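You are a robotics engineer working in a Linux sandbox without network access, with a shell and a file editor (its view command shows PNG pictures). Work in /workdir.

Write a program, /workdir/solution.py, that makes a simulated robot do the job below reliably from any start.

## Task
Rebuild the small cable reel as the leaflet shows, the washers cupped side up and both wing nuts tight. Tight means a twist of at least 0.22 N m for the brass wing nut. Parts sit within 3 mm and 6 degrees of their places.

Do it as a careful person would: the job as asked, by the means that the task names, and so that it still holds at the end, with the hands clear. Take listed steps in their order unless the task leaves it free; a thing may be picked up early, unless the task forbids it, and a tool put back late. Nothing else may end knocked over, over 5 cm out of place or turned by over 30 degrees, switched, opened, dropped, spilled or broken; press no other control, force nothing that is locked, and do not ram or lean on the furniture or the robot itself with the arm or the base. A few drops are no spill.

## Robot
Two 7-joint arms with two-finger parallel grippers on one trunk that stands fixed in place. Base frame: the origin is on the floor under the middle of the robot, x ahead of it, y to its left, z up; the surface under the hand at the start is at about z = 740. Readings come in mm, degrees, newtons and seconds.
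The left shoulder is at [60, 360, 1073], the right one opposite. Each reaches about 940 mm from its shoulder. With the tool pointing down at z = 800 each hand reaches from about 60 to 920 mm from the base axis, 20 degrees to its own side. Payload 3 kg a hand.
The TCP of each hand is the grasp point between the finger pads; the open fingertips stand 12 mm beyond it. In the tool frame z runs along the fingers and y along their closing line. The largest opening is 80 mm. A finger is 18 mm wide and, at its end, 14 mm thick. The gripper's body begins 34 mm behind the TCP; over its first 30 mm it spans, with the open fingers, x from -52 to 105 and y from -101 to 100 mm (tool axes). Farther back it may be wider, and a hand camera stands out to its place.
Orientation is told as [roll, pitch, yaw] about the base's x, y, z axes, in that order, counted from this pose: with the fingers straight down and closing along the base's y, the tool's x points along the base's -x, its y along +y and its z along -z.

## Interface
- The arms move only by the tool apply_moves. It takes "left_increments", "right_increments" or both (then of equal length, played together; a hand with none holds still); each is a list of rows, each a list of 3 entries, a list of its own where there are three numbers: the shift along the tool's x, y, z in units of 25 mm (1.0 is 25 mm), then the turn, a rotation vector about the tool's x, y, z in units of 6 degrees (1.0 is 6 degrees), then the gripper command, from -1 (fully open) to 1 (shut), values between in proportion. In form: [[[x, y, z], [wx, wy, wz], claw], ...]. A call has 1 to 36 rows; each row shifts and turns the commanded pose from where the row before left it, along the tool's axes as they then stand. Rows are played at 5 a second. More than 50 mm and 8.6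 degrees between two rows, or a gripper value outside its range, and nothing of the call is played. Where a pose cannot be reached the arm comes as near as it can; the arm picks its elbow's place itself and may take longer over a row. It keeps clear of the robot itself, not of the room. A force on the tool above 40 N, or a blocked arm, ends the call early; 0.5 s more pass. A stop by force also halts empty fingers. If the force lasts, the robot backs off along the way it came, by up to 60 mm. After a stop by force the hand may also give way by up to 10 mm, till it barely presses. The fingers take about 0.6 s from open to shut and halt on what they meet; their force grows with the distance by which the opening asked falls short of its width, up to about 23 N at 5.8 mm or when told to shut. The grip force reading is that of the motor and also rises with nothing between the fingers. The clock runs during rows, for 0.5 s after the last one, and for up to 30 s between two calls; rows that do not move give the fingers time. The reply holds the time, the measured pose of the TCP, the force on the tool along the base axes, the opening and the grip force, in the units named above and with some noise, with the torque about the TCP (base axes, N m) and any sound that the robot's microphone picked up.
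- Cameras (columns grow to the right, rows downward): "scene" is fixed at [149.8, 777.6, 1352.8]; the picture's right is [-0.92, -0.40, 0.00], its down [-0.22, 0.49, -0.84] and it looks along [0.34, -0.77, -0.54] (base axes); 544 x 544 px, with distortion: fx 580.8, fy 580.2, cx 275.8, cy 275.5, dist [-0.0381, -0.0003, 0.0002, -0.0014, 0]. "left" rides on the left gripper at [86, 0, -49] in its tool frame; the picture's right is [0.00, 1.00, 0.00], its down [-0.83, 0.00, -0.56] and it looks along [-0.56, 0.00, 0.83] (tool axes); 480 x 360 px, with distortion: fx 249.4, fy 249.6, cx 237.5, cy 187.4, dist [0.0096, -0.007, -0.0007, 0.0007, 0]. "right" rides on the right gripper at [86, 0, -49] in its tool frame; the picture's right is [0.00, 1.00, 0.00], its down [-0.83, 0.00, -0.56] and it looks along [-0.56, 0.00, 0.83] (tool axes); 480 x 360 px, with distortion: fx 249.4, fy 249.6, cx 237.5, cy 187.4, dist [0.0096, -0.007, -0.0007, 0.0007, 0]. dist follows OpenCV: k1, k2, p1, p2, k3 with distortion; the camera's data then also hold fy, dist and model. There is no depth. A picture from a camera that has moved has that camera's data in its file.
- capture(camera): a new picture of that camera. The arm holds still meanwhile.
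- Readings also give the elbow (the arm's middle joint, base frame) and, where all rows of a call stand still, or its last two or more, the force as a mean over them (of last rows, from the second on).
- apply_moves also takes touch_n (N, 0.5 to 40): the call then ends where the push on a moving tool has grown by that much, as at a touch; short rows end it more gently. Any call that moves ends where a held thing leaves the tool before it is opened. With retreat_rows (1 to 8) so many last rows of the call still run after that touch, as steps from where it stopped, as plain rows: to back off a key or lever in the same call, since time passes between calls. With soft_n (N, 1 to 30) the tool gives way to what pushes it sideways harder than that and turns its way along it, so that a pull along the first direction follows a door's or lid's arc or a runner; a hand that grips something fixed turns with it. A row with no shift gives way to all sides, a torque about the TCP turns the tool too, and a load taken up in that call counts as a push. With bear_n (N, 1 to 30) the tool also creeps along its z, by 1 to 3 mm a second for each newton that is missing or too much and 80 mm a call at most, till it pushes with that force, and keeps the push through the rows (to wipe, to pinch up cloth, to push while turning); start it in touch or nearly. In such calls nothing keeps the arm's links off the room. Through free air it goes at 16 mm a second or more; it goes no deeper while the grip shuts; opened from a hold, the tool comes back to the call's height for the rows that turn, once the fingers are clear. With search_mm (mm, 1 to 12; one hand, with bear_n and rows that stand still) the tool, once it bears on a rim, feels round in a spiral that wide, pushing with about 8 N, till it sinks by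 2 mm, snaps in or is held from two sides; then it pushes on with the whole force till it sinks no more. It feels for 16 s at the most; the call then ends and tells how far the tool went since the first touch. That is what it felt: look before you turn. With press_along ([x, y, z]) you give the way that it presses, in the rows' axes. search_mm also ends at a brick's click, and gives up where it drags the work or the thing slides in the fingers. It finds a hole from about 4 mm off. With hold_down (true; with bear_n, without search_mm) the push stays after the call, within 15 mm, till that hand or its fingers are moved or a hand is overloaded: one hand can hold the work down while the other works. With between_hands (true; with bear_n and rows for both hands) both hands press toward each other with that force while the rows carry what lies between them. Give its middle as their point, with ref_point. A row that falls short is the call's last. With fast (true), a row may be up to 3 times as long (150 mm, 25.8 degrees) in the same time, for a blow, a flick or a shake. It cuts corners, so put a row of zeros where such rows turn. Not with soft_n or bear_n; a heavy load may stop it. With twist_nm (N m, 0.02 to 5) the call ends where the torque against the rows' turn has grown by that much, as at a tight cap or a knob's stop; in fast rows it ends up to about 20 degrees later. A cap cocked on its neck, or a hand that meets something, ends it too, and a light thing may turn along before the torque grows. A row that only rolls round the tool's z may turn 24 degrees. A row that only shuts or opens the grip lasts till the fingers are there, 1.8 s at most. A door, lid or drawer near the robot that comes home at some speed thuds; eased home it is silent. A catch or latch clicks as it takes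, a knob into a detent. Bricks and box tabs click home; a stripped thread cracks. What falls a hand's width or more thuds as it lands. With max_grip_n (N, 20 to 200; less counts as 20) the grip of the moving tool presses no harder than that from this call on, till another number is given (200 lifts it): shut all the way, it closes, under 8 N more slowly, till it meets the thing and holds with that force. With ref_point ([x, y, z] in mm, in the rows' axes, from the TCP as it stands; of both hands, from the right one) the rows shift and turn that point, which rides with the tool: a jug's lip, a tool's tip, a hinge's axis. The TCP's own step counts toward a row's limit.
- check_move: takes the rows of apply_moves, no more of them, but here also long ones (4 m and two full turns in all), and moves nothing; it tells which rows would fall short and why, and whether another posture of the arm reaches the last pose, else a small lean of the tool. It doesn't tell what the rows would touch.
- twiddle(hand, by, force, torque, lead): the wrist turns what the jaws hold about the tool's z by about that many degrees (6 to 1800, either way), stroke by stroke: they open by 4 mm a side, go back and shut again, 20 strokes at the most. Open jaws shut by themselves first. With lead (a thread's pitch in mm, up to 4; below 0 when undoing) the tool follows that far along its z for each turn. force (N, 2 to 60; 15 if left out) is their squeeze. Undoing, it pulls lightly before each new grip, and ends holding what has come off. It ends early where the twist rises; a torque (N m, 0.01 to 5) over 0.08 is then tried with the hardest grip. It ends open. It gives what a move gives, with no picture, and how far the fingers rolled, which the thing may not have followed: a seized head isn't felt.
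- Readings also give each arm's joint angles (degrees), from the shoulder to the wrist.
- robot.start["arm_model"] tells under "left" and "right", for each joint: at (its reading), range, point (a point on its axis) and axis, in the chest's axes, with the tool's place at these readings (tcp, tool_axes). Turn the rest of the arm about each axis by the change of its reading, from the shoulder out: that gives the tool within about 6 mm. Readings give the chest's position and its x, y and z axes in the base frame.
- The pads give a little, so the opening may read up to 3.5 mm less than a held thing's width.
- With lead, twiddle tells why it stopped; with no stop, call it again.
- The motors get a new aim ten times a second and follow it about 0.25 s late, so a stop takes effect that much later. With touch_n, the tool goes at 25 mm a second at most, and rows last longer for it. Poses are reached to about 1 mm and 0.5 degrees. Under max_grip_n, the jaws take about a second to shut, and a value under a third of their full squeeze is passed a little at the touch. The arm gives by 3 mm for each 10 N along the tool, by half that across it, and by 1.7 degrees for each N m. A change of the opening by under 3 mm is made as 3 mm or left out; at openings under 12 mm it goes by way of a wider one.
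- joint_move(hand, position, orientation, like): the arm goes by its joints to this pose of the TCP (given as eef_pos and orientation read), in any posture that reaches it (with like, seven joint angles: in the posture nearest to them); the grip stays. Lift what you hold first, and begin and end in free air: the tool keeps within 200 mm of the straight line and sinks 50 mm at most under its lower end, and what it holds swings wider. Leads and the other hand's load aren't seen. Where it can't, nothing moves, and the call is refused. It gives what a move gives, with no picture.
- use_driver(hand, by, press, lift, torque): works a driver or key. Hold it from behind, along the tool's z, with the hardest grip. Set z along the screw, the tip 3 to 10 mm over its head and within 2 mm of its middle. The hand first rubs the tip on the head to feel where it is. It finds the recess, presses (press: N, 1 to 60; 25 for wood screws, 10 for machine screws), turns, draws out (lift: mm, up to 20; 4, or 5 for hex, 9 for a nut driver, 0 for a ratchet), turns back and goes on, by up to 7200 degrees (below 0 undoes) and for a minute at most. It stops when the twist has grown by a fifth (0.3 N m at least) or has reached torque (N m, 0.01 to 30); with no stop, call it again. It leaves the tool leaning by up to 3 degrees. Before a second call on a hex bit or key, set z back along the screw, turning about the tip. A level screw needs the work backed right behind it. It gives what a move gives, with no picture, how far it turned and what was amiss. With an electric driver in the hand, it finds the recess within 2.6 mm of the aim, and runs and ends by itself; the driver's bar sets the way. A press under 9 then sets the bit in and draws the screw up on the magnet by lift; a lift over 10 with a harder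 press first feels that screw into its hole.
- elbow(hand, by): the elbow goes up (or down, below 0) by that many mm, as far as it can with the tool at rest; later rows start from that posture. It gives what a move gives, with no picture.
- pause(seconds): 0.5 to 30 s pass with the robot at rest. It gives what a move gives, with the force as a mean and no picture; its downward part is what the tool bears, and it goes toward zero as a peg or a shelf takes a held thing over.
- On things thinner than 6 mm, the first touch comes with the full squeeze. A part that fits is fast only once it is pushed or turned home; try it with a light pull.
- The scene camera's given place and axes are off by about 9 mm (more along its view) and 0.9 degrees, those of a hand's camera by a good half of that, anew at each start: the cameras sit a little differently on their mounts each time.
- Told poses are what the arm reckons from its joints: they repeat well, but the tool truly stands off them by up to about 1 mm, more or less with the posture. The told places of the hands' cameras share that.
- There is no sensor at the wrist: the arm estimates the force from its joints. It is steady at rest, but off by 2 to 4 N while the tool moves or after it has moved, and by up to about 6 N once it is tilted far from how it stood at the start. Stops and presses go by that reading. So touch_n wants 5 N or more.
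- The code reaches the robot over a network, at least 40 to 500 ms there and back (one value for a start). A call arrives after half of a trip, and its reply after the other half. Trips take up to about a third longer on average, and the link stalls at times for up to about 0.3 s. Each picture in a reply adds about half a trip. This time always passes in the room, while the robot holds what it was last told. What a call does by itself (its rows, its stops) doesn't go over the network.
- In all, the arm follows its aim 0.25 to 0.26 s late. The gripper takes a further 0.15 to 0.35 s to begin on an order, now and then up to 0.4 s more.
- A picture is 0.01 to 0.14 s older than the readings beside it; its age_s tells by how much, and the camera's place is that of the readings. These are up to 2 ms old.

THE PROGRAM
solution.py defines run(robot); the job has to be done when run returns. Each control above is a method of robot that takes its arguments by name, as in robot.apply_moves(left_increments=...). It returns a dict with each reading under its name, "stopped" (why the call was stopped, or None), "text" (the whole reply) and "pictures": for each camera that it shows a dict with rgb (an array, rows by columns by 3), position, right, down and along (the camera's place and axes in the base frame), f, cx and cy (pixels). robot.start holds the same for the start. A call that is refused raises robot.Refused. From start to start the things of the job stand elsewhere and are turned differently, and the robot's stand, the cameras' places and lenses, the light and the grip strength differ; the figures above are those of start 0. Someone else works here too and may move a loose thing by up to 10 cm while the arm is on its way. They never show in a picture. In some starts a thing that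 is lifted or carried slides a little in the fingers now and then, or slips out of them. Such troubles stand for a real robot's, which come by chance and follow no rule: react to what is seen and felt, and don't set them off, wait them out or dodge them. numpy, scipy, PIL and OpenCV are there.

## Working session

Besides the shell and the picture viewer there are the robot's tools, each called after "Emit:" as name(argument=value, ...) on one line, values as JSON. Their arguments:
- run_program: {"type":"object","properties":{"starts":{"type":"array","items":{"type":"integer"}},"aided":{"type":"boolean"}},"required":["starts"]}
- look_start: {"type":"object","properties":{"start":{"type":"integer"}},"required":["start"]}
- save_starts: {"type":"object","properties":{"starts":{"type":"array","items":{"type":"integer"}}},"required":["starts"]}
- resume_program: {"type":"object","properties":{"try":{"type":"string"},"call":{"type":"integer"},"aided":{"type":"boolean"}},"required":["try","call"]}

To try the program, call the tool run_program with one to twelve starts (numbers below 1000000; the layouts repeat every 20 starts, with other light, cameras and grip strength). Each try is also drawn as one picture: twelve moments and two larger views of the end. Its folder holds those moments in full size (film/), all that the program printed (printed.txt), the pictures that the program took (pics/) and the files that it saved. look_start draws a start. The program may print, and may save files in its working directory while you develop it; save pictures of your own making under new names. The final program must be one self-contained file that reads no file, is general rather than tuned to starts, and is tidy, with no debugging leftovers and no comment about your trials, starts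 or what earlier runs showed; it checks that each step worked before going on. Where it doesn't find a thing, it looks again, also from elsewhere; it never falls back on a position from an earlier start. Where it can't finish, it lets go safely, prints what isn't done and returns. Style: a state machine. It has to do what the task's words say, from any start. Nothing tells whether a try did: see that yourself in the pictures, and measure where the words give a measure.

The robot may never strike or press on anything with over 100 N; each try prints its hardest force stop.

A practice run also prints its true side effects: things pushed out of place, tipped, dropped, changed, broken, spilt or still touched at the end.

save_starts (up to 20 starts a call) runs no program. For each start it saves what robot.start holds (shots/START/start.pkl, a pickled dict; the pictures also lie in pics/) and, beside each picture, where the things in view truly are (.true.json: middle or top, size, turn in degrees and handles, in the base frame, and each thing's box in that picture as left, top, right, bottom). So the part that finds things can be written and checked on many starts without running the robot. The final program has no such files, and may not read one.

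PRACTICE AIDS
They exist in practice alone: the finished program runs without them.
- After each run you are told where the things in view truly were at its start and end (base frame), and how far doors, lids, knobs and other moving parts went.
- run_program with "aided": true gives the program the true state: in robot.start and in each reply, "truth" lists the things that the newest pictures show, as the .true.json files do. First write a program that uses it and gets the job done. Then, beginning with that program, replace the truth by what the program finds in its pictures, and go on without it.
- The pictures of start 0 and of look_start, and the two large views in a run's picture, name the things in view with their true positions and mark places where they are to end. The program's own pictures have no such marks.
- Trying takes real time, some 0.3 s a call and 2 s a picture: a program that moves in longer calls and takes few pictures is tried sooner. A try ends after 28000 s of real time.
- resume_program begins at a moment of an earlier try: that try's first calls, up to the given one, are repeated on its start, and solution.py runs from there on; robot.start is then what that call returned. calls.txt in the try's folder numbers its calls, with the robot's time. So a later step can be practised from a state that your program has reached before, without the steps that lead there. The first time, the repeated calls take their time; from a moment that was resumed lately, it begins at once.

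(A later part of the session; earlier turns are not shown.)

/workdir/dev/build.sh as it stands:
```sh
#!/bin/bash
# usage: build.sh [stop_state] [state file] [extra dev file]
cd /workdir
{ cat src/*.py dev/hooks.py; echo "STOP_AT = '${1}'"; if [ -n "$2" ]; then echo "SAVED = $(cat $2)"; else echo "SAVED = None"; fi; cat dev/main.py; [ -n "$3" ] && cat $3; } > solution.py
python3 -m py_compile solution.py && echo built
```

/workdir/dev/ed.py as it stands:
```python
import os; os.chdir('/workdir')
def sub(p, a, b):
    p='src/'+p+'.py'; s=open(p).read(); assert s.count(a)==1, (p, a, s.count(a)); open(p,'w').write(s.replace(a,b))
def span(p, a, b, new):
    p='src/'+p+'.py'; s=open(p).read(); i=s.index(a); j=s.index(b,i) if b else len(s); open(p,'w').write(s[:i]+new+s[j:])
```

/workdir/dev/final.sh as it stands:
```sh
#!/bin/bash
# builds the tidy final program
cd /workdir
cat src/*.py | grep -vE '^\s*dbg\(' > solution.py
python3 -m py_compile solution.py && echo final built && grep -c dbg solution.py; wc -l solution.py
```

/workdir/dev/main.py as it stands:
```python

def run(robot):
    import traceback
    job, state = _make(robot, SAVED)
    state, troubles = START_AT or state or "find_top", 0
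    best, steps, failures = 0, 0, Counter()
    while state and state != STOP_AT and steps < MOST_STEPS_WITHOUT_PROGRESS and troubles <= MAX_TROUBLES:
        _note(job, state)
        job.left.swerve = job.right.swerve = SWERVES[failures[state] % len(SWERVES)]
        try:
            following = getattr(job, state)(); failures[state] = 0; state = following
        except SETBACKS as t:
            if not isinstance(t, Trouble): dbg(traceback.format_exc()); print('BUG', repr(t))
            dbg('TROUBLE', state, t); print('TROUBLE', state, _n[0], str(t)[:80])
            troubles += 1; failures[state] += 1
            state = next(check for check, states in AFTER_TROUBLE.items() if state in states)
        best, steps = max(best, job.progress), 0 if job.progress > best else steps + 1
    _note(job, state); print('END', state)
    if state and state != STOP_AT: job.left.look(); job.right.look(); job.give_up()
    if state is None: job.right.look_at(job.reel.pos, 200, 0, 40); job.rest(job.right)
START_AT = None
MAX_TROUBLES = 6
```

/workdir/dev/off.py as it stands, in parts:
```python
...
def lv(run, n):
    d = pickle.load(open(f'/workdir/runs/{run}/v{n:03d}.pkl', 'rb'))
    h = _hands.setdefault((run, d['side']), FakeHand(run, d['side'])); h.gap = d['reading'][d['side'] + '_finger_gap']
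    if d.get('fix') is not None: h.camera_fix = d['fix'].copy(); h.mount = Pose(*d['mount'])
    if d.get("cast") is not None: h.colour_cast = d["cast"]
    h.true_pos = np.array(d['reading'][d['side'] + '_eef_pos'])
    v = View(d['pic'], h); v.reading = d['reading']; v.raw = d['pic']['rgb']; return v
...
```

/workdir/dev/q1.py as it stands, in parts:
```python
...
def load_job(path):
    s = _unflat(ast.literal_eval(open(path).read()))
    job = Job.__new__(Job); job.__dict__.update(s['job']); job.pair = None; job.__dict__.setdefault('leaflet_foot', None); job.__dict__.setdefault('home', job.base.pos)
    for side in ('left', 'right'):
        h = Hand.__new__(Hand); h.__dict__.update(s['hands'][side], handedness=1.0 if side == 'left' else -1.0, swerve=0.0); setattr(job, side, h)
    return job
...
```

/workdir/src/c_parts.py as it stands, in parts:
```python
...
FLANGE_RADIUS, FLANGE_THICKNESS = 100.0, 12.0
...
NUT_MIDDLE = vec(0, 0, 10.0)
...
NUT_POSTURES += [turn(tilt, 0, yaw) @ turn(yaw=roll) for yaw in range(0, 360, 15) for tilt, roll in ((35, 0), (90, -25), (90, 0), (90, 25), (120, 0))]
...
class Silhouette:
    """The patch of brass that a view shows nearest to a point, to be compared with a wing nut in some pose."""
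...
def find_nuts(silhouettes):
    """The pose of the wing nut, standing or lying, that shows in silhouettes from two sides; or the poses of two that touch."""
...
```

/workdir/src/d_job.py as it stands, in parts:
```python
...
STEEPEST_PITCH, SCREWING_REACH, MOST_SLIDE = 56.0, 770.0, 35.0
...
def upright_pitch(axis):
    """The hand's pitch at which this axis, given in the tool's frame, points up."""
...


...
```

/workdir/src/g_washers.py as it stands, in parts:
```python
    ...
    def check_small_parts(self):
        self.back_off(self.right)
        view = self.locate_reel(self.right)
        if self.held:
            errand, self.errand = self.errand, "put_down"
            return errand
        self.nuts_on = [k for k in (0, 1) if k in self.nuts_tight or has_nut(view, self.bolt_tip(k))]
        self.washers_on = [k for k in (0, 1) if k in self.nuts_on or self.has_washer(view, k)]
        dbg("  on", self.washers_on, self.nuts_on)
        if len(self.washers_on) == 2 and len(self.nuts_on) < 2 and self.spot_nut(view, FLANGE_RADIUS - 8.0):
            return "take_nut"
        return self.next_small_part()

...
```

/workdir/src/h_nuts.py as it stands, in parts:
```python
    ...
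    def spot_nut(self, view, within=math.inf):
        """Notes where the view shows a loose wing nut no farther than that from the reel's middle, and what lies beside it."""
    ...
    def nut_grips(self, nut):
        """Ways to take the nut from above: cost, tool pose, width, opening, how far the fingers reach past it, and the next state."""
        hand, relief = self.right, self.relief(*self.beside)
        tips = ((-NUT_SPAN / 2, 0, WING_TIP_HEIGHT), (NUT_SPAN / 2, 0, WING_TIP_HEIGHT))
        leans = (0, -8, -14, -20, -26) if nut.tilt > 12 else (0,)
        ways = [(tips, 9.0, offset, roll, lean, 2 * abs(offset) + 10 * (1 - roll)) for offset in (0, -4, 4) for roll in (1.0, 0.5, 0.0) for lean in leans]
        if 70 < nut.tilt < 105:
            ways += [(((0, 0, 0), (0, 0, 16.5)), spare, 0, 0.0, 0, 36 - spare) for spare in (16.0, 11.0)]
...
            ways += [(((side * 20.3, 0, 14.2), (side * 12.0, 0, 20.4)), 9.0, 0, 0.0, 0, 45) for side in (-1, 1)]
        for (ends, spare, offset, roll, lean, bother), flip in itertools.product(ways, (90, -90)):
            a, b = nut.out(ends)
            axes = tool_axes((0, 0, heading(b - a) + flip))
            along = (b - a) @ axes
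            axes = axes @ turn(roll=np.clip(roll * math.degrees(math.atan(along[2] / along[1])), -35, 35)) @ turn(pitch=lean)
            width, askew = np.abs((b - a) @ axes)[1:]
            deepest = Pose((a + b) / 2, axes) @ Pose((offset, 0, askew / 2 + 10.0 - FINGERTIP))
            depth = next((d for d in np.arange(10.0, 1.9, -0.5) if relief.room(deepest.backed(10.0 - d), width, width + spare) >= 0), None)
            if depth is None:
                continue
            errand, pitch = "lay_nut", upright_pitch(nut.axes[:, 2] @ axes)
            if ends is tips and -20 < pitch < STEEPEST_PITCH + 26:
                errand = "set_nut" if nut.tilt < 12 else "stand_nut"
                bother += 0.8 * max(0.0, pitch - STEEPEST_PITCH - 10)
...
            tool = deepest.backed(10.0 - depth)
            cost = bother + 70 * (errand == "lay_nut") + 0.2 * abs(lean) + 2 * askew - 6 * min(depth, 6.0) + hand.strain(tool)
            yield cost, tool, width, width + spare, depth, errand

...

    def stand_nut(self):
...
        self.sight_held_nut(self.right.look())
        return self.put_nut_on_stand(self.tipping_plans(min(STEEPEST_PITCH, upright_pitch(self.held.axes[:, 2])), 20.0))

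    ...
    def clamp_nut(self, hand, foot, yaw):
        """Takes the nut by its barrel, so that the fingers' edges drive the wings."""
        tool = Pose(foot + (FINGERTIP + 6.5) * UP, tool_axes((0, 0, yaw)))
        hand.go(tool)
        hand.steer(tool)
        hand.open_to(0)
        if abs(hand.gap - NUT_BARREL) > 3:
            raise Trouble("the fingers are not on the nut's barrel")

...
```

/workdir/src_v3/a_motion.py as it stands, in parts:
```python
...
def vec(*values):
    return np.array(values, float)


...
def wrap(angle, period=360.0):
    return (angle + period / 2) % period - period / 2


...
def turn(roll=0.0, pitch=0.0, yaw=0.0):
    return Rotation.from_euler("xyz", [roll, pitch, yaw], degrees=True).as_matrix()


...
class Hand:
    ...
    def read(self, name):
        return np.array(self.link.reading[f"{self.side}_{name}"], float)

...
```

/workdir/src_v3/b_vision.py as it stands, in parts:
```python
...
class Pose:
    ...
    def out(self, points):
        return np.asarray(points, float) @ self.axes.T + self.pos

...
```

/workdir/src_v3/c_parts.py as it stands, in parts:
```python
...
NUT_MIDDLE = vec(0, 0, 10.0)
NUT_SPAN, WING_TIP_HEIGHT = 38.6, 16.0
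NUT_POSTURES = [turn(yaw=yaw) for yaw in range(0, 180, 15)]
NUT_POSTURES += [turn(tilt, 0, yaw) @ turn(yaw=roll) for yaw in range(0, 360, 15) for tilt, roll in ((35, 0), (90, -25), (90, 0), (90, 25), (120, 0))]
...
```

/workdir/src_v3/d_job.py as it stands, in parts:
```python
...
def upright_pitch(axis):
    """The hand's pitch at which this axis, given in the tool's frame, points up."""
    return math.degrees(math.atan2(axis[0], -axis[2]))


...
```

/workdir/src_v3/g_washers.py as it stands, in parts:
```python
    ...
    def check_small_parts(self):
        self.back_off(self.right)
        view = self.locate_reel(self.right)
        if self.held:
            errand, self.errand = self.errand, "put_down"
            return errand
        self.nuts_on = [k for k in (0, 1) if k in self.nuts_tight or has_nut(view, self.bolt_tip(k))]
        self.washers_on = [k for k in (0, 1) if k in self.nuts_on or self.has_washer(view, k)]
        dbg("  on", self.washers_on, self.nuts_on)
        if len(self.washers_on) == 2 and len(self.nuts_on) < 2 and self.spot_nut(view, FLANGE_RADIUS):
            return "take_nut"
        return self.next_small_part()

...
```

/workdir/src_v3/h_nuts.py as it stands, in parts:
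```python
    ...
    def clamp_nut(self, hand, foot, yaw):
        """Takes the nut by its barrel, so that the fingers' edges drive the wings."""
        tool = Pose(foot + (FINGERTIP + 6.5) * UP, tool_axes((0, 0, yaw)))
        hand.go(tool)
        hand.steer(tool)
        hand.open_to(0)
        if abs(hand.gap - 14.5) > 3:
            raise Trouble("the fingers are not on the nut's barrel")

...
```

```bash
cd /workdir; cat > /tmp/e.py <<'EOF'
exec(open('dev/ed.py').read())
sub('c_parts','NUT_POSTURES = [turn(yaw=yaw) for yaw in range(0, 180, 15)]','NUT_POSTURES = [turn(tilt, 0, yaw) for yaw in range(0, 180, 15) for tilt in (0, 180)]')
sub('c_parts','NUT_SPAN, WING_TIP_HEIGHT = 38.6, 16.0','NUT_SPAN, NUT_BARREL, WING_TIP_HEIGHT = 38.6, 14.5, 16.0')
sub('h_nuts','abs(hand.gap - 14.5) > 3','abs(hand.gap - NUT_BARREL) > 3')
sub('d_job','    return math.degrees(math.atan2(axis[0], -axis[2]))','    return 90.0 + wrap(math.degrees(math.atan2(axis[0], -axis[2])) - 90.0)')
sub('h_nuts','''        if nut.tilt > 30:
''','''        if nut.tilt > 150:
            ways += [(((0, -NUT_BARREL / 2, 0), (0, NUT_BARREL / 2, 0)), 12.0, 0, 0.0, 0, 20)]
        elif nut.tilt > 30:
''')
sub('h_nuts','''                bother += 0.8 * max(0.0, pitch - STEEPEST_PITCH - 10)
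''','''                bother += 0.8 * max(0.0, pitch - STEEPEST_PITCH - 10)
            elif nut.tilt > 150:
                errand = "stand_nut"
''')
sub('h_nuts','''    def stand_nut(self):
''','''    def stand_nut(self):
        """Tips the nut toward upright and sets it on the stand; one that was upside down then falls on its side."""
''')
sub('g_washers','self.spot_nut(view, FLANGE_RADIUS)','self.spot_nut(view, FLANGE_RADIUS - 8.0)')
EOF
python3 /tmp/e.py; grep -n "upright_pitch" src/*.py | cut -c1-120; cat > /tmp/t.py <<'EOF'
__name__='lib'
exec(open('/workdir/dev/q1.py').read())
job=load_job(sorted(glob.glob('/workdir/runs/069_start316/state57*.txt'))[0]); job.beside=[]
for a,b in ((575,577),(621,624)):
    vs=[lv('069_start316',a),lv('069_start316',b)]
    nuts=find_nuts([Silhouette(v,vec(558,-178,748),30.0) for v in vs]); n=nuts[0]
    g=min(job.nut_grips(n),key=lambda g:g[0])
    print(len(nuts),n.out(NUT_MIDDLE),n.tilt,g[0],g[1].pos,g[2:])
EOF
python3 /tmp/t.py; ls runs/069_start316 | grep state5; dev/build.sh "" $(ls runs/069_start316/state57*.txt | head -1); head -c 30 $(ls runs/069_start316/state57*.txt | head -1)
```

```text
src/d_job.py:35:def upright_pitch(axis):
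src/h_nuts.py:69:            errand, pitch = "lay_nut", upright_pitch(nut.axes[:, 2] @ axes)
src/h_nuts.py:158:        return self.put_nut_on_stand(self.tipping_plans(min(STEEPEST_PITCH, upright_pitch(self.held.ax
1 [ 558.48 -178.02  751.2 ] 179.16706006590547 -14.485988948399516 [ 558.55 -178.15  763.1 ] (np.float64(14.498622996942176), np.float64(26.498622996942174), np.float64(10.0), 'stand_nut')
1 [ 558.53 -177.96  750.53] 178.47816610044 -14.252347857571706 [ 558.72 -178.16  762.37] (np.float64(14.496429505504535), np.float64(26.496429505504537), np.float64(10.0), 'stand_nut')
state571.txt
state573.txt
state577.txt
state582.txt
state586.txt
state590.txt
state595.txt
state599.txt
built
{'state': 'find_nut', 'job': {
```

```bash
cd /workdir; for f in $(grep -l "passed its limit" runs/0[4-6]*/log.txt); do awk -v f=$f '/^STATE/{s=$2} /^   #/{l=$0} /passed its limit/{print f, s, substr(l,4,110)}' $f | head -2; done | cut -c1-170; dev/build.sh run_down runs/069_start316/state571.txt
```

```text
runs/041_start16/log.txt take_top #123 t230.8 apply l n18 p[433.0,-142.1,973.7] o[2.9,14.0,-163.1] F[0.7,-0.9,-2.0] T[0.24,-0.1,0.25] g79.4/0.0 
runs/041_start16/log.txt take_top #123 t230.8 apply l n18 p[433.0,-142.1,973.7] o[2.9,14.0,-163.1] F[0.7,-0.9,-2.0] T[0.24,-0.1,0.25] g79.4/0.0 
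runs/042_start0/log.txt run_down #521 t1183.9 apply r n4 p[430.8,-2.8,865.9] o[0.1,-0.3,-160.5] F[-5.5,-3.0,7.5] T[0.09,-0.35,-0.08] g14.4/23.4
runs/044_start8/log.txt take_nut #459 t748.3 apply r n10 p[385.6,-286.0,991.3] o[-0.1,7.9,12.2] F[0.5,2.1,0.0] T[0.05,-0.04,0.13] g79.9/0.1 j[4
runs/044_start8/log.txt take_nut #459 t748.3 apply r n10 p[385.6,-286.0,991.3] o[-0.1,7.9,12.2] F[0.5,2.1,0.0] T[0.05,-0.04,0.13] g79.9/0.1 j[4
runs/045_start11/log.txt run_down #407 t696.7 apply r n3 p[514.9,64.9,867.9] o[-0.1,-0.4,87.1] F[0.4,-2.6,0.7] T[0.18,0.22,0.19] g13.9/35.5 j[55
runs/045_start11/log.txt run_down #407 t696.7 apply r n3 p[514.9,64.9,867.9] o[-0.1,-0.4,87.1] F[0.4,-2.6,0.7] T[0.18,0.22,0.19] g13.9/35.5 j[55
runs/048_start49/log.txt run_down #689 t1130.7 apply r n3 p[394.3,19.4,868.0] o[0.3,-0.5,10.5] F[-2.2,2.6,-0.4] T[-0.22,-0.14,0.04] g13.9/36.7 j
runs/048_start49/log.txt run_down #689 t1130.7 apply r n3 p[394.3,19.4,868.0] o[0.3,-0.5,10.5] F[-2.2,2.6,-0.4] T[-0.22,-0.14,0.04] g13.9/36.7 j
runs/048_start55/log.txt take_nut #473 t971.0 apply r n1 p[379.8,-390.6,761.4] o[0.1,-0.2,28.8] F[1.7,0.0,0.7] T[-0.02,0.2,-0.01] g17.9/0.1 j[-4
runs/048_start55/log.txt run_down #692 t1434.1 apply r n3 p[447.8,22.5,868.2] o[-0.3,0.0,-179.8] F[-1.9,0.1,-0.7] T[0.01,-0.26,-0.05] g13.7/41.8
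runs/056_start82/log.txt drag_stave #50 t101.5 apply l n11 p[510.6,84.3,783.8] o[0.0,-19.9,-137.0] F[-0.9,0.6,0.1] T[-0.05,-0.13,0.06] g0.5/0.1 j[
runs/069_start317/log.txt take_nut #213 t373.0 apply r n1 p[419.1,-259.3,761.8] o[0.2,-0.1,67.0] F[0.7,-1.0,-0.2] T[-0.01,-0.02,-0.05] g15.6/31.9
built
```

Emit:
resume_program(try="069_start316", call=571, aided=true)

```text
start 316: the program ran to its end; ended at 1126 s after 92 calls; force stops 0; side effects: none; picture: runs/070_start316/film.png
truly, at the start (base frame, mm): bolted reel flange middle [385.0, -83.0, 803.0], turned -62.0 degrees; reel stave middle [394.0, 295.0, 801.0], turned -8.0 degrees; reel stave middle [384.0, 227.0, 801.0], turned -8.0 degrees; reel stave middle [375.0, 160.0, 801.0], turned -8.0 degrees; reel stave middle [513.0, 278.0, 801.0], turned -8.0 degrees; reel stave middle [503.0, 210.0, 801.0], turned -8.0 degrees; reel stave middle [493.0, 143.0, 801.0], turned -8.0 degrees; loose reel flange middle [510.0, -349.0, 790.0], turned -89.0 degrees; cupped washer middle [351.0, -271.0, 761.0], turned -89.0 degrees; cupped washer middle [352.0, -323.0, 761.0], turned -89.0 degrees; brass wing nut middle [349.0, -445.0, 757.0], turned 157.0 degrees; brass wing nut middle [415.0, -442.0, 757.0], turned 168.0 degrees; stave board middle [444.0, 219.0, 750.0], turned -98.0 degrees; leaflet middle [733.0, -8.0, 873.0], turned -91.0 degrees; flange board middle [465.0, -350.0, 762.0], turned -89.0 degrees
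truly, at the end (base frame, mm): bolted reel flange middle [402.0, -40.0, 803.0], turned -71.0 degrees; reel stave middle [345.0, -29.0, 797.0], turned -11.0 degrees; reel stave middle [439.0, 4.0, 797.0], turned -131.0 degrees; reel stave middle [364.0, -84.0, 797.0], turned -131.0 degrees; reel stave middle [383.0, 15.0, 797.0], turned -71.0 degrees; reel stave middle [459.0, -50.0, 797.0], turned 169.0 degrees; loose reel flange middle [402.0, -40.0, 843.0], turned -71.0 degrees; cupped washer middle [390.0, -8.0, 851.0], turned -104.0 degrees; cupped washer middle [412.0, -72.0, 851.0], turned -92.0 degrees; brass wing nut middle [413.0, -72.0, 861.0], turned -22.0 degrees; brass wing nut middle [390.0, -7.0, 869.0], turned 13.0 degrees; stave board middle [444.0, 219.0, 750.0], turned -98.0 degrees; leaflet middle [733.0, -8.0, 873.0], turned -91.0 degrees; flange board middle [470.0, -345.0, 762.0], turned -88.0 degrees
END run_down
```

```bash
cd /workdir; dev/final.sh; python3 dev/unused.py; cp solution.py final_v4.py; grep -nE "open\(|truth|np\.load|pickle|imread|STOP_AT|INJECT" solution.py
```

```text
final built
0
2516 solution.py
undefined set()
def run
arg outline eye
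arg outline eye
arg outline eye
self-attrs never set set()
longest 172
```

Emit:
run_program(starts=[400,401,402,403,404,405,406,407,408,409])

```text
start 400: the program ran to its end; ended at 1513 s after 866 calls; force stops 0; side effects: none; picture: runs/071_start400/film.png
truly, at the start (base frame, mm): bolted reel flange middle [456.0, 15.0, 803.0], turned 45.0 degrees; reel stave middle [390.0, 363.0, 801.0], turned 5.0 degrees; reel stave middle [395.0, 295.0, 801.0], turned 5.0 degrees; reel stave middle [401.0, 227.0, 801.0], turned 5.0 degrees; reel stave middle [509.0, 373.0, 801.0], turned 5.0 degrees; reel stave middle [515.0, 305.0, 801.0], turned 5.0 degrees; reel stave middle [521.0, 238.0, 801.0], turned 5.0 degrees; loose reel flange middle [477.0, -260.0, 790.0], turned -90.0 degrees; cupped washer middle [320.0, -178.0, 761.0], turned -90.0 degrees; cupped washer middle [320.0, -230.0, 761.0], turned -90.0 degrees; brass wing nut middle [370.0, -338.0, 757.0], turned 139.0 degrees; brass wing nut middle [320.0, -340.0, 762.0], turned 0.0 degrees; stave board middle [455.0, 300.0, 750.0], turned -85.0 degrees; flange board middle [432.0, -260.0, 762.0], turned -90.0 degrees; leaflet middle [741.0, 78.0, 873.0], turned -93.0 degrees
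truly, at the end (base frame, mm): bolted reel flange middle [448.0, 23.0, 803.0], turned 29.0 degrees; reel stave middle [446.0, -35.0, 797.0], turned -91.0 degrees; reel stave middle [397.0, 53.0, 797.0], turned -31.0 degrees; reel stave middle [498.0, 51.0, 797.0], turned -151.0 degrees; reel stave middle [497.0, -7.0, 797.0], turned 149.0 degrees; reel stave middle [397.0, -5.0, 797.0], turned 29.0 degrees; reel stave middle [448.0, 81.0, 797.0], turned -91.0 degrees; loose reel flange middle [447.0, 23.0, 843.0], turned -151.0 degrees; cupped washer middle [418.0, 7.0, 851.0], turned -128.0 degrees; cupped washer middle [477.0, 40.0, 851.0], turned -124.0 degrees; brass wing nut middle [477.0, 40.0, 861.0], turned -86.0 degrees; brass wing nut middle [418.0, 7.0, 861.0], turned -11.0 degrees; flange board middle [430.0, -263.0, 762.0], turned -91.0 degrees; stave board middle [455.0, 300.0, 750.0], turned -85.0 degrees
run_down: the reel has slipped
The reel is rebuilt and both wing nuts are tight.

start 401: the program ran to its end; ended at 1260 s after 779 calls; force stops 0; side effects: none; picture: runs/071_start401/film.png
truly, at the start (base frame, mm): bolted reel flange middle [568.0, 23.0, 803.0], turned -95.0 degrees; reel stave middle [476.0, 373.0, 801.0], turned 12.0 degrees; reel stave middle [491.0, 307.0, 801.0], turned 12.0 degrees; reel stave middle [505.0, 240.0, 801.0], turned 12.0 degrees; reel stave middle [594.0, 398.0, 801.0], turned 12.0 degrees; reel stave middle [608.0, 332.0, 801.0], turned 12.0 degrees; reel stave middle [622.0, 265.0, 801.0], turned 12.0 degrees; loose reel flange middle [599.0, -234.0, 790.0], turned -82.0 degrees; cupped washer middle [432.0, -174.0, 761.0], turned -82.0 degrees; cupped washer middle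 [439.0, -225.0, 761.0], turned -82.0 degrees; brass wing nut middle [463.0, -297.0, 757.0], turned -34.0 degrees; brass wing nut middle [525.0, -340.0, 757.0], turned 143.0 degrees; stave board middle [549.0, 319.0, 750.0], turned -78.0 degrees; flange board middle [554.0, -240.0, 762.0], turned -82.0 degrees; leaflet middle [854.0, -38.0, 873.0], turned -91.0 degrees
truly, at the end (base frame, mm): bolted reel flange middle [571.0, 35.0, 803.0], turned -110.0 degrees; reel stave middle [609.0, -9.0, 797.0], turned 130.0 degrees; reel stave middle [514.0, 25.0, 797.0], turned 10.0 degrees; reel stave middle [590.0, 89.0, 797.0], turned -110.0 degrees; reel stave middle [628.0, 45.0, 797.0], turned -169.0 degrees; reel stave middle [551.0, -19.0, 797.0], turned -109.0 degrees; reel stave middle [533.0, 79.0, 797.0], turned -50.0 degrees; loose reel flange middle [571.0, 35.0, 843.0], turned -109.0 degrees; cupped washer middle [560.0, 3.0, 851.0], turned -117.0 degrees; cupped washer middle [582.0, 67.0, 851.0], turned -110.0 degrees; brass wing nut middle [560.0, 3.0, 861.0], turned -35.0 degrees; brass wing nut middle [583.0, 67.0, 861.0], turned -89.0 degrees; flange board middle [553.0, -242.0, 762.0], turned -83.0 degrees; stave board middle [549.0, 319.0, 750.0], turned -78.0 degrees
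set_stave: the left hand did not get through: stopped in row 8 (left hand): the held thing left the tool; the commanded pose is now the measured one
The reel is rebuilt and both wing nuts are tight.

start 402: the program ran to its end; ended at 1143 s after 741 calls; force stops 0; side effects: none; picture: runs/071_start402/film.png
truly, at the start (base frame, mm): bolted reel flange middle [451.0, 83.0, 803.0], turned -68.0 degrees; reel stave middle [422.0, 444.0, 801.0], turned 7.0 degrees; reel stave middle [430.0, 376.0, 801.0], turned 7.0 degrees; reel stave middle [438.0, 309.0, 801.0], turned 7.0 degrees; reel stave middle [541.0, 459.0, 801.0], turned 7.0 degrees; reel stave middle [549.0, 391.0, 801.0], turned 7.0 degrees; reel stave middle [557.0, 324.0, 801.0], turned 7.0 degrees; loose reel flange middle [543.0, -191.0, 790.0], turned -88.0 degrees; cupped washer middle [382.0, -115.0, 761.0], turned -88.0 degrees; cupped washer middle [385.0, -167.0, 761.0], turned -88.0 degrees; brass wing nut middle [387.0, -223.0, 762.0], turned 2.0 degrees; brass wing nut middle [442.0, -306.0, 757.0], turned -26.0 degrees; flange board middle [498.0, -193.0, 762.0], turned -88.0 degrees; leaflet middle [770.0, 56.0, 873.0], turned -88.0 degrees; stave board middle [490.0, 384.0, 750.0], turned -83.0 degrees
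truly, at the end (base frame, mm): bolted reel flange middle [447.0, 68.0, 803.0], turned -75.0 degrees; reel stave middle [391.0, 83.0, 797.0], turned -15.0 degrees; reel stave middle [488.0, 109.0, 797.0], turned -135.0 degrees; reel stave middle [461.0, 12.0, 797.0], turned -76.0 degrees; reel stave middle [405.0, 27.0, 797.0], turned 45.0 degrees; reel stave middle [432.0, 124.0, 797.0], turned -75.0 degrees; reel stave middle [502.0, 53.0, 797.0], turned 164.0 degrees; loose reel flange middle [446.0, 68.0, 843.0], turned -75.0 degrees; cupped washer middle [438.0, 101.0, 851.0], turned -112.0 degrees; cupped washer middle [455.0, 35.0, 851.0], turned -106.0 degrees; brass wing nut middle [438.0, 101.0, 861.0], turned -62.0 degrees; brass wing nut middle [455.0, 35.0, 861.0], turned -26.0 degrees; flange board middle [499.0, -192.0, 762.0], turned -88.0 degrees; stave board middle [490.0, 384.0, 750.0], turned -83.0 degrees
The reel is rebuilt and both wing nuts are tight.

start 403: the program ran to its end; ended at 1593 s after 866 calls; force stops 0; side effects: none; picture: runs/071_start403/film.png
truly, at the start (base frame, mm): bolted reel flange middle [615.0, 16.0, 803.0], turned -177.0 degrees; reel stave middle [580.0, 351.0, 801.0], turned 13.0 degrees; reel stave middle [596.0, 285.0, 801.0], turned 13.0 degrees; reel stave middle [612.0, 219.0, 801.0], turned 13.0 degrees; reel stave middle [697.0, 379.0, 801.0], turned 13.0 degrees; reel stave middle [713.0, 313.0, 801.0], turned 13.0 degrees; reel stave middle [729.0, 247.0, 801.0], turned 13.0 degrees; loose reel flange middle [679.0, -261.0, 790.0], turned -90.0 degrees; cupped washer middle [522.0, -180.0, 761.0], turned -90.0 degrees; cupped washer middle [522.0, -232.0, 761.0],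 turned -90.0 degrees; brass wing nut middle [522.0, -288.0, 762.0], turned 0.0 degrees; brass wing nut middle [651.0, -377.0, 748.0], turned 158.0 degrees; stave board middle [655.0, 299.0, 750.0], turned -77.0 degrees; flange board middle [634.0, -262.0, 762.0], turned -90.0 degrees
truly, at the end (base frame, mm): bolted reel flange middle [610.0, 16.0, 803.0], turned 166.0 degrees; reel stave middle [570.0, -26.0, 797.0], turned -134.0 degrees; reel stave middle [594.0, 72.0, 797.0], turned -74.0 degrees; reel stave middle [666.0, 2.0, 797.0], turned 166.0 degrees; reel stave middle [626.0, -40.0, 797.0], turned -74.0 degrees; reel stave middle [554.0, 30.0, 797.0], turned -14.0 degrees; reel stave middle [651.0, 58.0, 797.0], turned -134.0 degrees; loose reel flange middle [610.0, 16.0, 843.0], turned 166.0 degrees; cupped washer middle [577.0, 24.0, 851.0], turned -130.0 degrees; cupped washer middle [643.0, 8.0, 851.0], turned -118.0 degrees; brass wing nut middle [577.0, 24.0, 861.0], turned -51.0 degrees; brass wing nut middle [643.0, 7.0, 861.0], turned -90.0 degrees; flange board middle [634.0, -261.0, 762.0], turned -90.0 degrees; stave board middle [655.0, 299.0, 750.0], turned -77.0 degrees
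lay_nut: the right hand did not get through: stopped in row 10 (right hand): the held thing left the tool; the commanded pose is now the measured one
take_nut: the right hand did not get through: stopped in row 6 (right hand): the held thing left the tool; the commanded pose is now the measured one
The reel is rebuilt and both wing nuts are tight.

start 404: the program ran to its end; ended at 1525 s after 935 calls; force stops 0; side effects: none; picture: runs/071_start404/film.png
truly, at the start (base frame, mm): bolted reel flange middle [661.0, 43.0, 803.0], turned -59.0 degrees; reel stave middle [564.0, 389.0, 801.0], turned 8.0 degrees; reel stave middle [574.0, 322.0, 801.0], turned 8.0 degrees; reel stave middle [583.0, 254.0, 801.0], turned 8.0 degrees; reel stave middle [683.0, 406.0, 801.0], turned 8.0 degrees; reel stave middle [692.0, 339.0, 801.0], turned 8.0 degrees; reel stave middle [702.0, 271.0, 801.0], turned 8.0 degrees; loose reel flange middle [659.0, -265.0, 790.0], turned -88.0 degrees; cupped washer middle [499.0, -189.0, 761.0], turned -88.0 degrees; cupped washer middle [501.0, -241.0, 761.0], turned -88.0 degrees; brass wing nut middle [496.0, -373.0, 757.0], turned 47.0 degrees; brass wing nut middle [559.0, -339.0, 757.0], turned 29.0 degrees; flange board middle [614.0, -267.0, 762.0], turned -88.0 degrees; stave board middle [633.0, 330.0, 750.0], turned -82.0 degrees
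truly, at the end (base frame, mm): bolted reel flange middle [652.0, 51.0, 803.0], turned -60.0 degrees; reel stave middle [594.0, 51.0, 797.0], turned 0.0 degrees; reel stave middle [681.0, 102.0, 797.0], turned -119.0 degrees; reel stave middle [681.0, 1.0, 797.0], turned -60.0 degrees; reel stave middle [623.0, 1.0, 797.0], turned 61.0 degrees; reel stave middle [623.0, 101.0, 797.0], turned -60.0 degrees; reel stave middle [710.0, 52.0, 797.0], turned -180.0 degrees; loose reel flange middle [652.0, 51.0, 843.0], turned -59.0 degrees; cupped washer middle [634.0, 80.0, 851.0], turned -113.0 degrees; cupped washer middle [669.0, 22.0, 851.0], turned -100.0 degrees; brass wing nut middle [635.0, 80.0, 861.0], turned -66.0 degrees; brass wing nut middle [669.0, 22.0, 861.0], turned -33.0 degrees; flange board middle [615.0, -263.0, 762.0], turned -87.0 degrees; stave board middle [633.0, 330.0, 750.0], turned -82.0 degrees
The reel is rebuilt and both wing nuts are tight.

start 405: the program ran to its end; ended at 1287 s after 810 calls; force stops 1, the hardest at 40 N; side effects: none; picture: runs/071_start405/film.png
truly, at the start (base frame, mm): bolted reel flange middle [429.0, -28.0, 803.0], turned -24.0 degrees; reel stave middle [415.0, 357.0, 801.0], turned -7.0 degrees; reel stave middle [407.0, 289.0, 801.0], turned -7.0 degrees; reel stave middle [399.0, 221.0, 801.0], turned -7.0 degrees; reel stave middle [534.0, 343.0, 801.0], turned -7.0 degrees; reel stave middle [526.0, 275.0, 801.0], turned -7.0 degrees; reel stave middle [519.0, 208.0, 801.0], turned -7.0 degrees; loose reel flange middle [481.0, -335.0, 790.0], turned -104.0 degrees; cupped washer middle [348.0, -218.0, 761.0], turned -104.0 degrees; cupped washer middle [336.0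, -269.0, 761.0], turned -104.0 degrees; brass wing nut middle [369.0, -395.0, 757.0], turned -129.0 degrees; brass wing nut middle [360.0, -326.0, 757.0], turned -180.0 degrees; leaflet middle [745.0, -95.0, 873.0], turned -93.0 degrees; flange board middle [438.0, -324.0, 762.0], turned -104.0 degrees; stave board middle [467.0, 282.0, 750.0], turned -97.0 degrees
truly, at the end (base frame, mm): bolted reel flange middle [422.0, -20.0, 803.0], turned -28.0 degrees; reel stave middle [372.0, -51.0, 797.0], turned 32.0 degrees; reel stave middle [419.0, 38.0, 797.0], turned -87.0 degrees; reel stave middle [473.0, -47.0, 797.0], turned 152.0 degrees; reel stave middle [424.0, -78.0, 797.0], turned -88.0 degrees; reel stave middle [370.0, 7.0, 797.0], turned -28.0 degrees; reel stave middle [471.0, 11.0, 797.0], turned -147.0 degrees; loose reel flange middle [421.0, -20.0, 843.0], turned -28.0 degrees; cupped washer middle [391.0, -5.0, 851.0], turned -120.0 degrees; cupped washer middle [452.0, -36.0, 851.0], turned -113.0 degrees; brass wing nut middle [391.0, -4.0, 861.0], turned 113.0 degrees; brass wing nut middle [452.0, -36.0, 861.0], turned -26.0 degrees; flange board middle [438.0, -324.0, 762.0], turned -104.0 degrees; stave board middle [467.0, 282.0, 750.0], turned -97.0 degrees; leaflet middle [745.0, -95.0, 873.0], turned -93.0 degrees
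fetch_stave: the left hand did not get through: stopped in row 5 (left hand): the force on the tool passed its limit at 40 N (the readings are from after the stop); the commanded pose is now the measured one
set_washer: the washer does not lie round its bolt
take_nut: the right hand did not get through: stopped in row 5 (right hand): the held thing left the tool; the commanded pose is now the measured one
The reel is rebuilt and both wing nuts are tight.

start 406: the program ran to its end; ended at 1156 s after 710 calls; force stops 0; side effects: none; picture: runs/071_start406/film.png
truly, at the start (base frame, mm): bolted reel flange middle [463.0, -34.0, 803.0], turned 68.0 degrees; reel stave middle [453.0, 315.0, 801.0], turned -2.0 degrees; reel stave middle [451.0, 247.0, 801.0], turned -2.0 degrees; reel stave middle [449.0, 179.0, 801.0], turned -2.0 degrees; reel stave middle [573.0, 311.0, 801.0], turned -2.0 degrees; reel stave middle [571.0, 243.0, 801.0], turned -2.0 degrees; reel stave middle [568.0, 176.0, 801.0], turned -2.0 degrees; loose reel flange middle [527.0, -310.0, 790.0], turned -90.0 degrees; cupped washer middle [370.0, -228.0, 761.0], turned -90.0 degrees; cupped washer middle [370.0, -280.0, 761.0], turned -90.0 degrees; brass wing nut middle [370.0, -336.0, 762.0], turned 0.0 degrees; brass wing nut middle [390.0, -391.0, 757.0], turned 128.0 degrees; stave board middle [511.0, 245.0, 750.0], turned -92.0 degrees; leaflet middle [788.0, 3.0, 873.0], turned -89.0 degrees; flange board middle [482.0, -310.0, 762.0], turned -90.0 degrees
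truly, at the end (base frame, mm): bolted reel flange middle [461.0, -36.0, 803.0], turned 60.0 degrees; reel stave middle [490.0, -87.0, 797.0], turned 120.0 degrees; reel stave middle [403.0, -36.0, 797.0], turned 0.0 degrees; reel stave middle [490.0, 14.0, 797.0], turned -120.0 degrees; reel stave middle [519.0, -36.0, 797.0], turned 180.0 degrees; reel stave middle [432.0, -86.0, 797.0], turned -120.0 degrees; reel stave middle [432.0, 14.0, 797.0], turned -60.0 degrees; loose reel flange middle [461.0, -36.0, 843.0], turned -120.0 degrees; cupped washer middle [444.0, -65.0, 851.0], turned -112.0 degrees; cupped washer middle [478.0, -6.0, 851.0], turned -103.0 degrees; brass wing nut middle [479.0, -7.0, 861.0], turned -92.0 degrees; brass wing nut middle [444.0, -65.0, 861.0], turned -22.0 degrees; flange board middle [482.0, -311.0, 762.0], turned -90.0 degrees; stave board middle [511.0, 245.0, 750.0], turned -92.0 degrees
The reel is rebuilt and both wing nuts are tight.

start 407: the program ran to its end; ended at 1413 s after 876 calls; force stops 0; side effects: none; picture: runs/071_start407/film.png
truly, at the start (base frame, mm): bolted reel flange middle [465.0, 36.0, 803.0], turned -150.0 degrees; reel stave middle [397.0, 408.0, 801.0], turned -11.0 degrees; reel stave middle [384.0, 341.0, 801.0], turned -11.0 degrees; reel stave middle [372.0, 274.0, 801.0], turned -11.0 degrees; reel stave middle [515.0, 385.0, 801.0], turned -11.0 degrees; reel stave middle [502.0, 319.0, 801.0], turned -11.0 degrees; reel stave middle [490.0, 252.0, 801.0], turned -11.0 degrees; loose reel flange middle [511.0, -265.0, 790.0], turned -91.0 degrees; cupped washer middle [355.0, -181.0, 761.0], turned -91.0 degrees; cupped washer middle [354.0, -233.0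, 761.0], turned -91.0 degrees; brass wing nut middle [365.0, -324.0, 757.0], turned -45.0 degrees; brass wing nut middle [418.0, -353.0, 757.0], turned -20.0 degrees; stave board middle [443.0, 330.0, 750.0], turned -101.0 degrees; flange board middle [466.0, -264.0, 762.0], turned -91.0 degrees; leaflet middle [744.0, 85.0, 873.0], turned -91.0 degrees
truly, at the end (base frame, mm): bolted reel flange middle [458.0, 27.0, 803.0], turned -153.0 degrees; reel stave middle [507.0, -5.0, 797.0], turned 147.0 degrees; reel stave middle [406.0, 0.0, 797.0], turned 28.0 degrees; reel stave middle [460.0, 85.0, 797.0], turned -93.0 degrees; reel stave middle [455.0, -31.0, 797.0], turned -92.0 degrees; reel stave middle [409.0, 58.0, 797.0], turned -33.0 degrees; reel stave middle [509.0, 53.0, 797.0], turned -153.0 degrees; loose reel flange middle [458.0, 27.0, 843.0], turned -153.0 degrees; cupped washer middle [427.0, 12.0, 851.0], turned -104.0 degrees; cupped washer middle [488.0, 43.0, 851.0], turned -103.0 degrees; brass wing nut middle [428.0, 11.0, 861.0], turned -33.0 degrees; brass wing nut middle [488.0, 42.0, 861.0], turned -59.0 degrees; flange board middle [466.0, -262.0, 762.0], turned -91.0 degrees; stave board middle [443.0, 330.0, 750.0], turned -101.0 degrees
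The reel is rebuilt and both wing nuts are tight.

start 408: the program ran to its end; ended at 1252 s after 816 calls; force stops 0; side effects: none; picture: runs/071_start408/film.png
truly, at the start (base frame, mm): bolted reel flange middle [460.0, 70.0, 803.0], turned -46.0 degrees; reel stave middle [421.0, 421.0, 801.0], turned 2.0 degrees; reel stave middle [424.0, 353.0, 801.0], turned 2.0 degrees; reel stave middle [426.0, 285.0, 801.0], turned 2.0 degrees; reel stave middle [541.0, 426.0, 801.0], turned 2.0 degrees; reel stave middle [543.0, 358.0, 801.0], turned 2.0 degrees; reel stave middle [546.0, 290.0, 801.0], turned 2.0 degrees; loose reel flange middle [514.0, -200.0, 790.0], turned -90.0 degrees; cupped washer middle [356.0, -119.0, 761.0], turned -90.0 degrees; cupped washer middle [357.0, -171.0, 761.0], turned -90.0 degrees; brass wing nut middle [409.0, -249.0, 757.0], turned 86.0 degrees; brass wing nut middle [368.0, -311.0, 757.0], turned 67.0 degrees; stave board middle [484.0, 355.0, 750.0], turned -88.0 degrees; flange board middle [469.0, -201.0, 762.0], turned -90.0 degrees; leaflet middle [798.0, 111.0, 873.0], turned -85.0 degrees
truly, at the end (base frame, mm): bolted reel flange middle [463.0, 78.0, 803.0], turned -49.0 degrees; reel stave middle [406.0, 67.0, 797.0], turned 11.0 degrees; reel stave middle [482.0, 133.0, 797.0], turned -109.0 degrees; reel stave middle [502.0, 34.0, 797.0], turned 131.0 degrees; reel stave middle [445.0, 23.0, 797.0], turned -109.0 degrees; reel stave middle [425.0, 122.0, 797.0], turned -49.0 degrees; reel stave middle [520.0, 89.0, 797.0], turned -169.0 degrees; loose reel flange middle [463.0, 78.0, 843.0], turned -49.0 degrees; cupped washer middle [441.0, 103.0, 851.0], turned -114.0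 degrees; cupped washer middle [485.0, 52.0, 851.0], turned -108.0 degrees; brass wing nut middle [486.0, 52.0, 861.0], turned -20.0 degrees; brass wing nut middle [441.0, 104.0, 861.0], turned -58.0 degrees; flange board middle [469.0, -201.0, 762.0], turned -90.0 degrees; stave board middle [484.0, 355.0, 750.0], turned -88.0 degrees
The reel is rebuilt and both wing nuts are tight.

start 409: the program ran to its end; ended at 1419 s after 796 calls; force stops 0; side effects: none; picture: runs/071_start409/film.png
truly, at the start (base frame, mm): bolted reel flange middle [430.0, 15.0, 803.0], turned 177.0 degrees; reel stave middle [384.0, 395.0, 801.0], turned -7.0 degrees; reel stave middle [376.0, 327.0, 801.0], turned -7.0 degrees; reel stave middle [368.0, 260.0, 801.0], turned -7.0 degrees; reel stave middle [504.0, 381.0, 801.0], turned -7.0 degrees; reel stave middle [495.0, 313.0, 801.0], turned -7.0 degrees; reel stave middle [487.0, 246.0, 801.0], turned -7.0 degrees; loose reel flange middle [469.0, -263.0, 790.0], turned -79.0 degrees; cupped washer middle [300.0, -212.0, 761.0], turned -79.0 degrees; cupped washer middle [310.0, -263.0, 761.0], turned -79.0 degrees; brass wing nut middle [331.0, -352.0, 757.0], turned -70.0 degrees; stave board middle [436.0, 320.0, 750.0], turned -97.0 degrees; leaflet middle [738.0, 150.0, 873.0], turned -95.0 degrees; flange board middle [425.0, -272.0, 762.0], turned -79.0 degrees
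truly, at the end (base frame, mm): bolted reel flange middle [425.0, 12.0, 803.0], turned 176.0 degrees; reel stave middle [450.0, -40.0, 797.0], turned -64.0 degrees; reel stave middle [367.0, 16.0, 797.0], turned -4.0 degrees; reel stave middle [457.0, 61.0, 797.0], turned -124.0 degrees; reel stave middle [392.0, -35.0, 797.0], turned -124.0 degrees; reel stave middle [399.0, 65.0, 797.0], turned -64.0 degrees; reel stave middle [483.0, 8.0, 797.0], turned 176.0 degrees; loose reel flange middle [424.0, 12.0, 843.0], turned -4.0 degrees; cupped washer middle [391.0, 15.0, 851.0], turned -97.0 degrees; cupped washer middle [458.0, 10.0, 851.0], turned -86.0 degrees; brass wing nut middle [391.0, 15.0, 861.0], turned -84.0 degrees; brass wing nut middle [459.0, 10.0, 861.0], turned -7.0 degrees; flange board middle [425.0, -272.0, 762.0], turned -79.0 degrees; stave board middle [436.0, 320.0, 750.0], turned -97.0 degrees; leaflet middle [738.0, 150.0, 873.0], turned -95.0 degrees
The reel is rebuilt and both wing nuts are tight.
```

```bash
cd /workdir && cmp solution.py final_v4.py && echo same && ls runs | tail -15
```

```text
same
069_start311
069_start316
069_start317
069_start318
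070_start316
071_start400
071_start401
071_start402
071_start403
071_start404
071_start405
071_start406
071_start407
071_start408
071_start409
```

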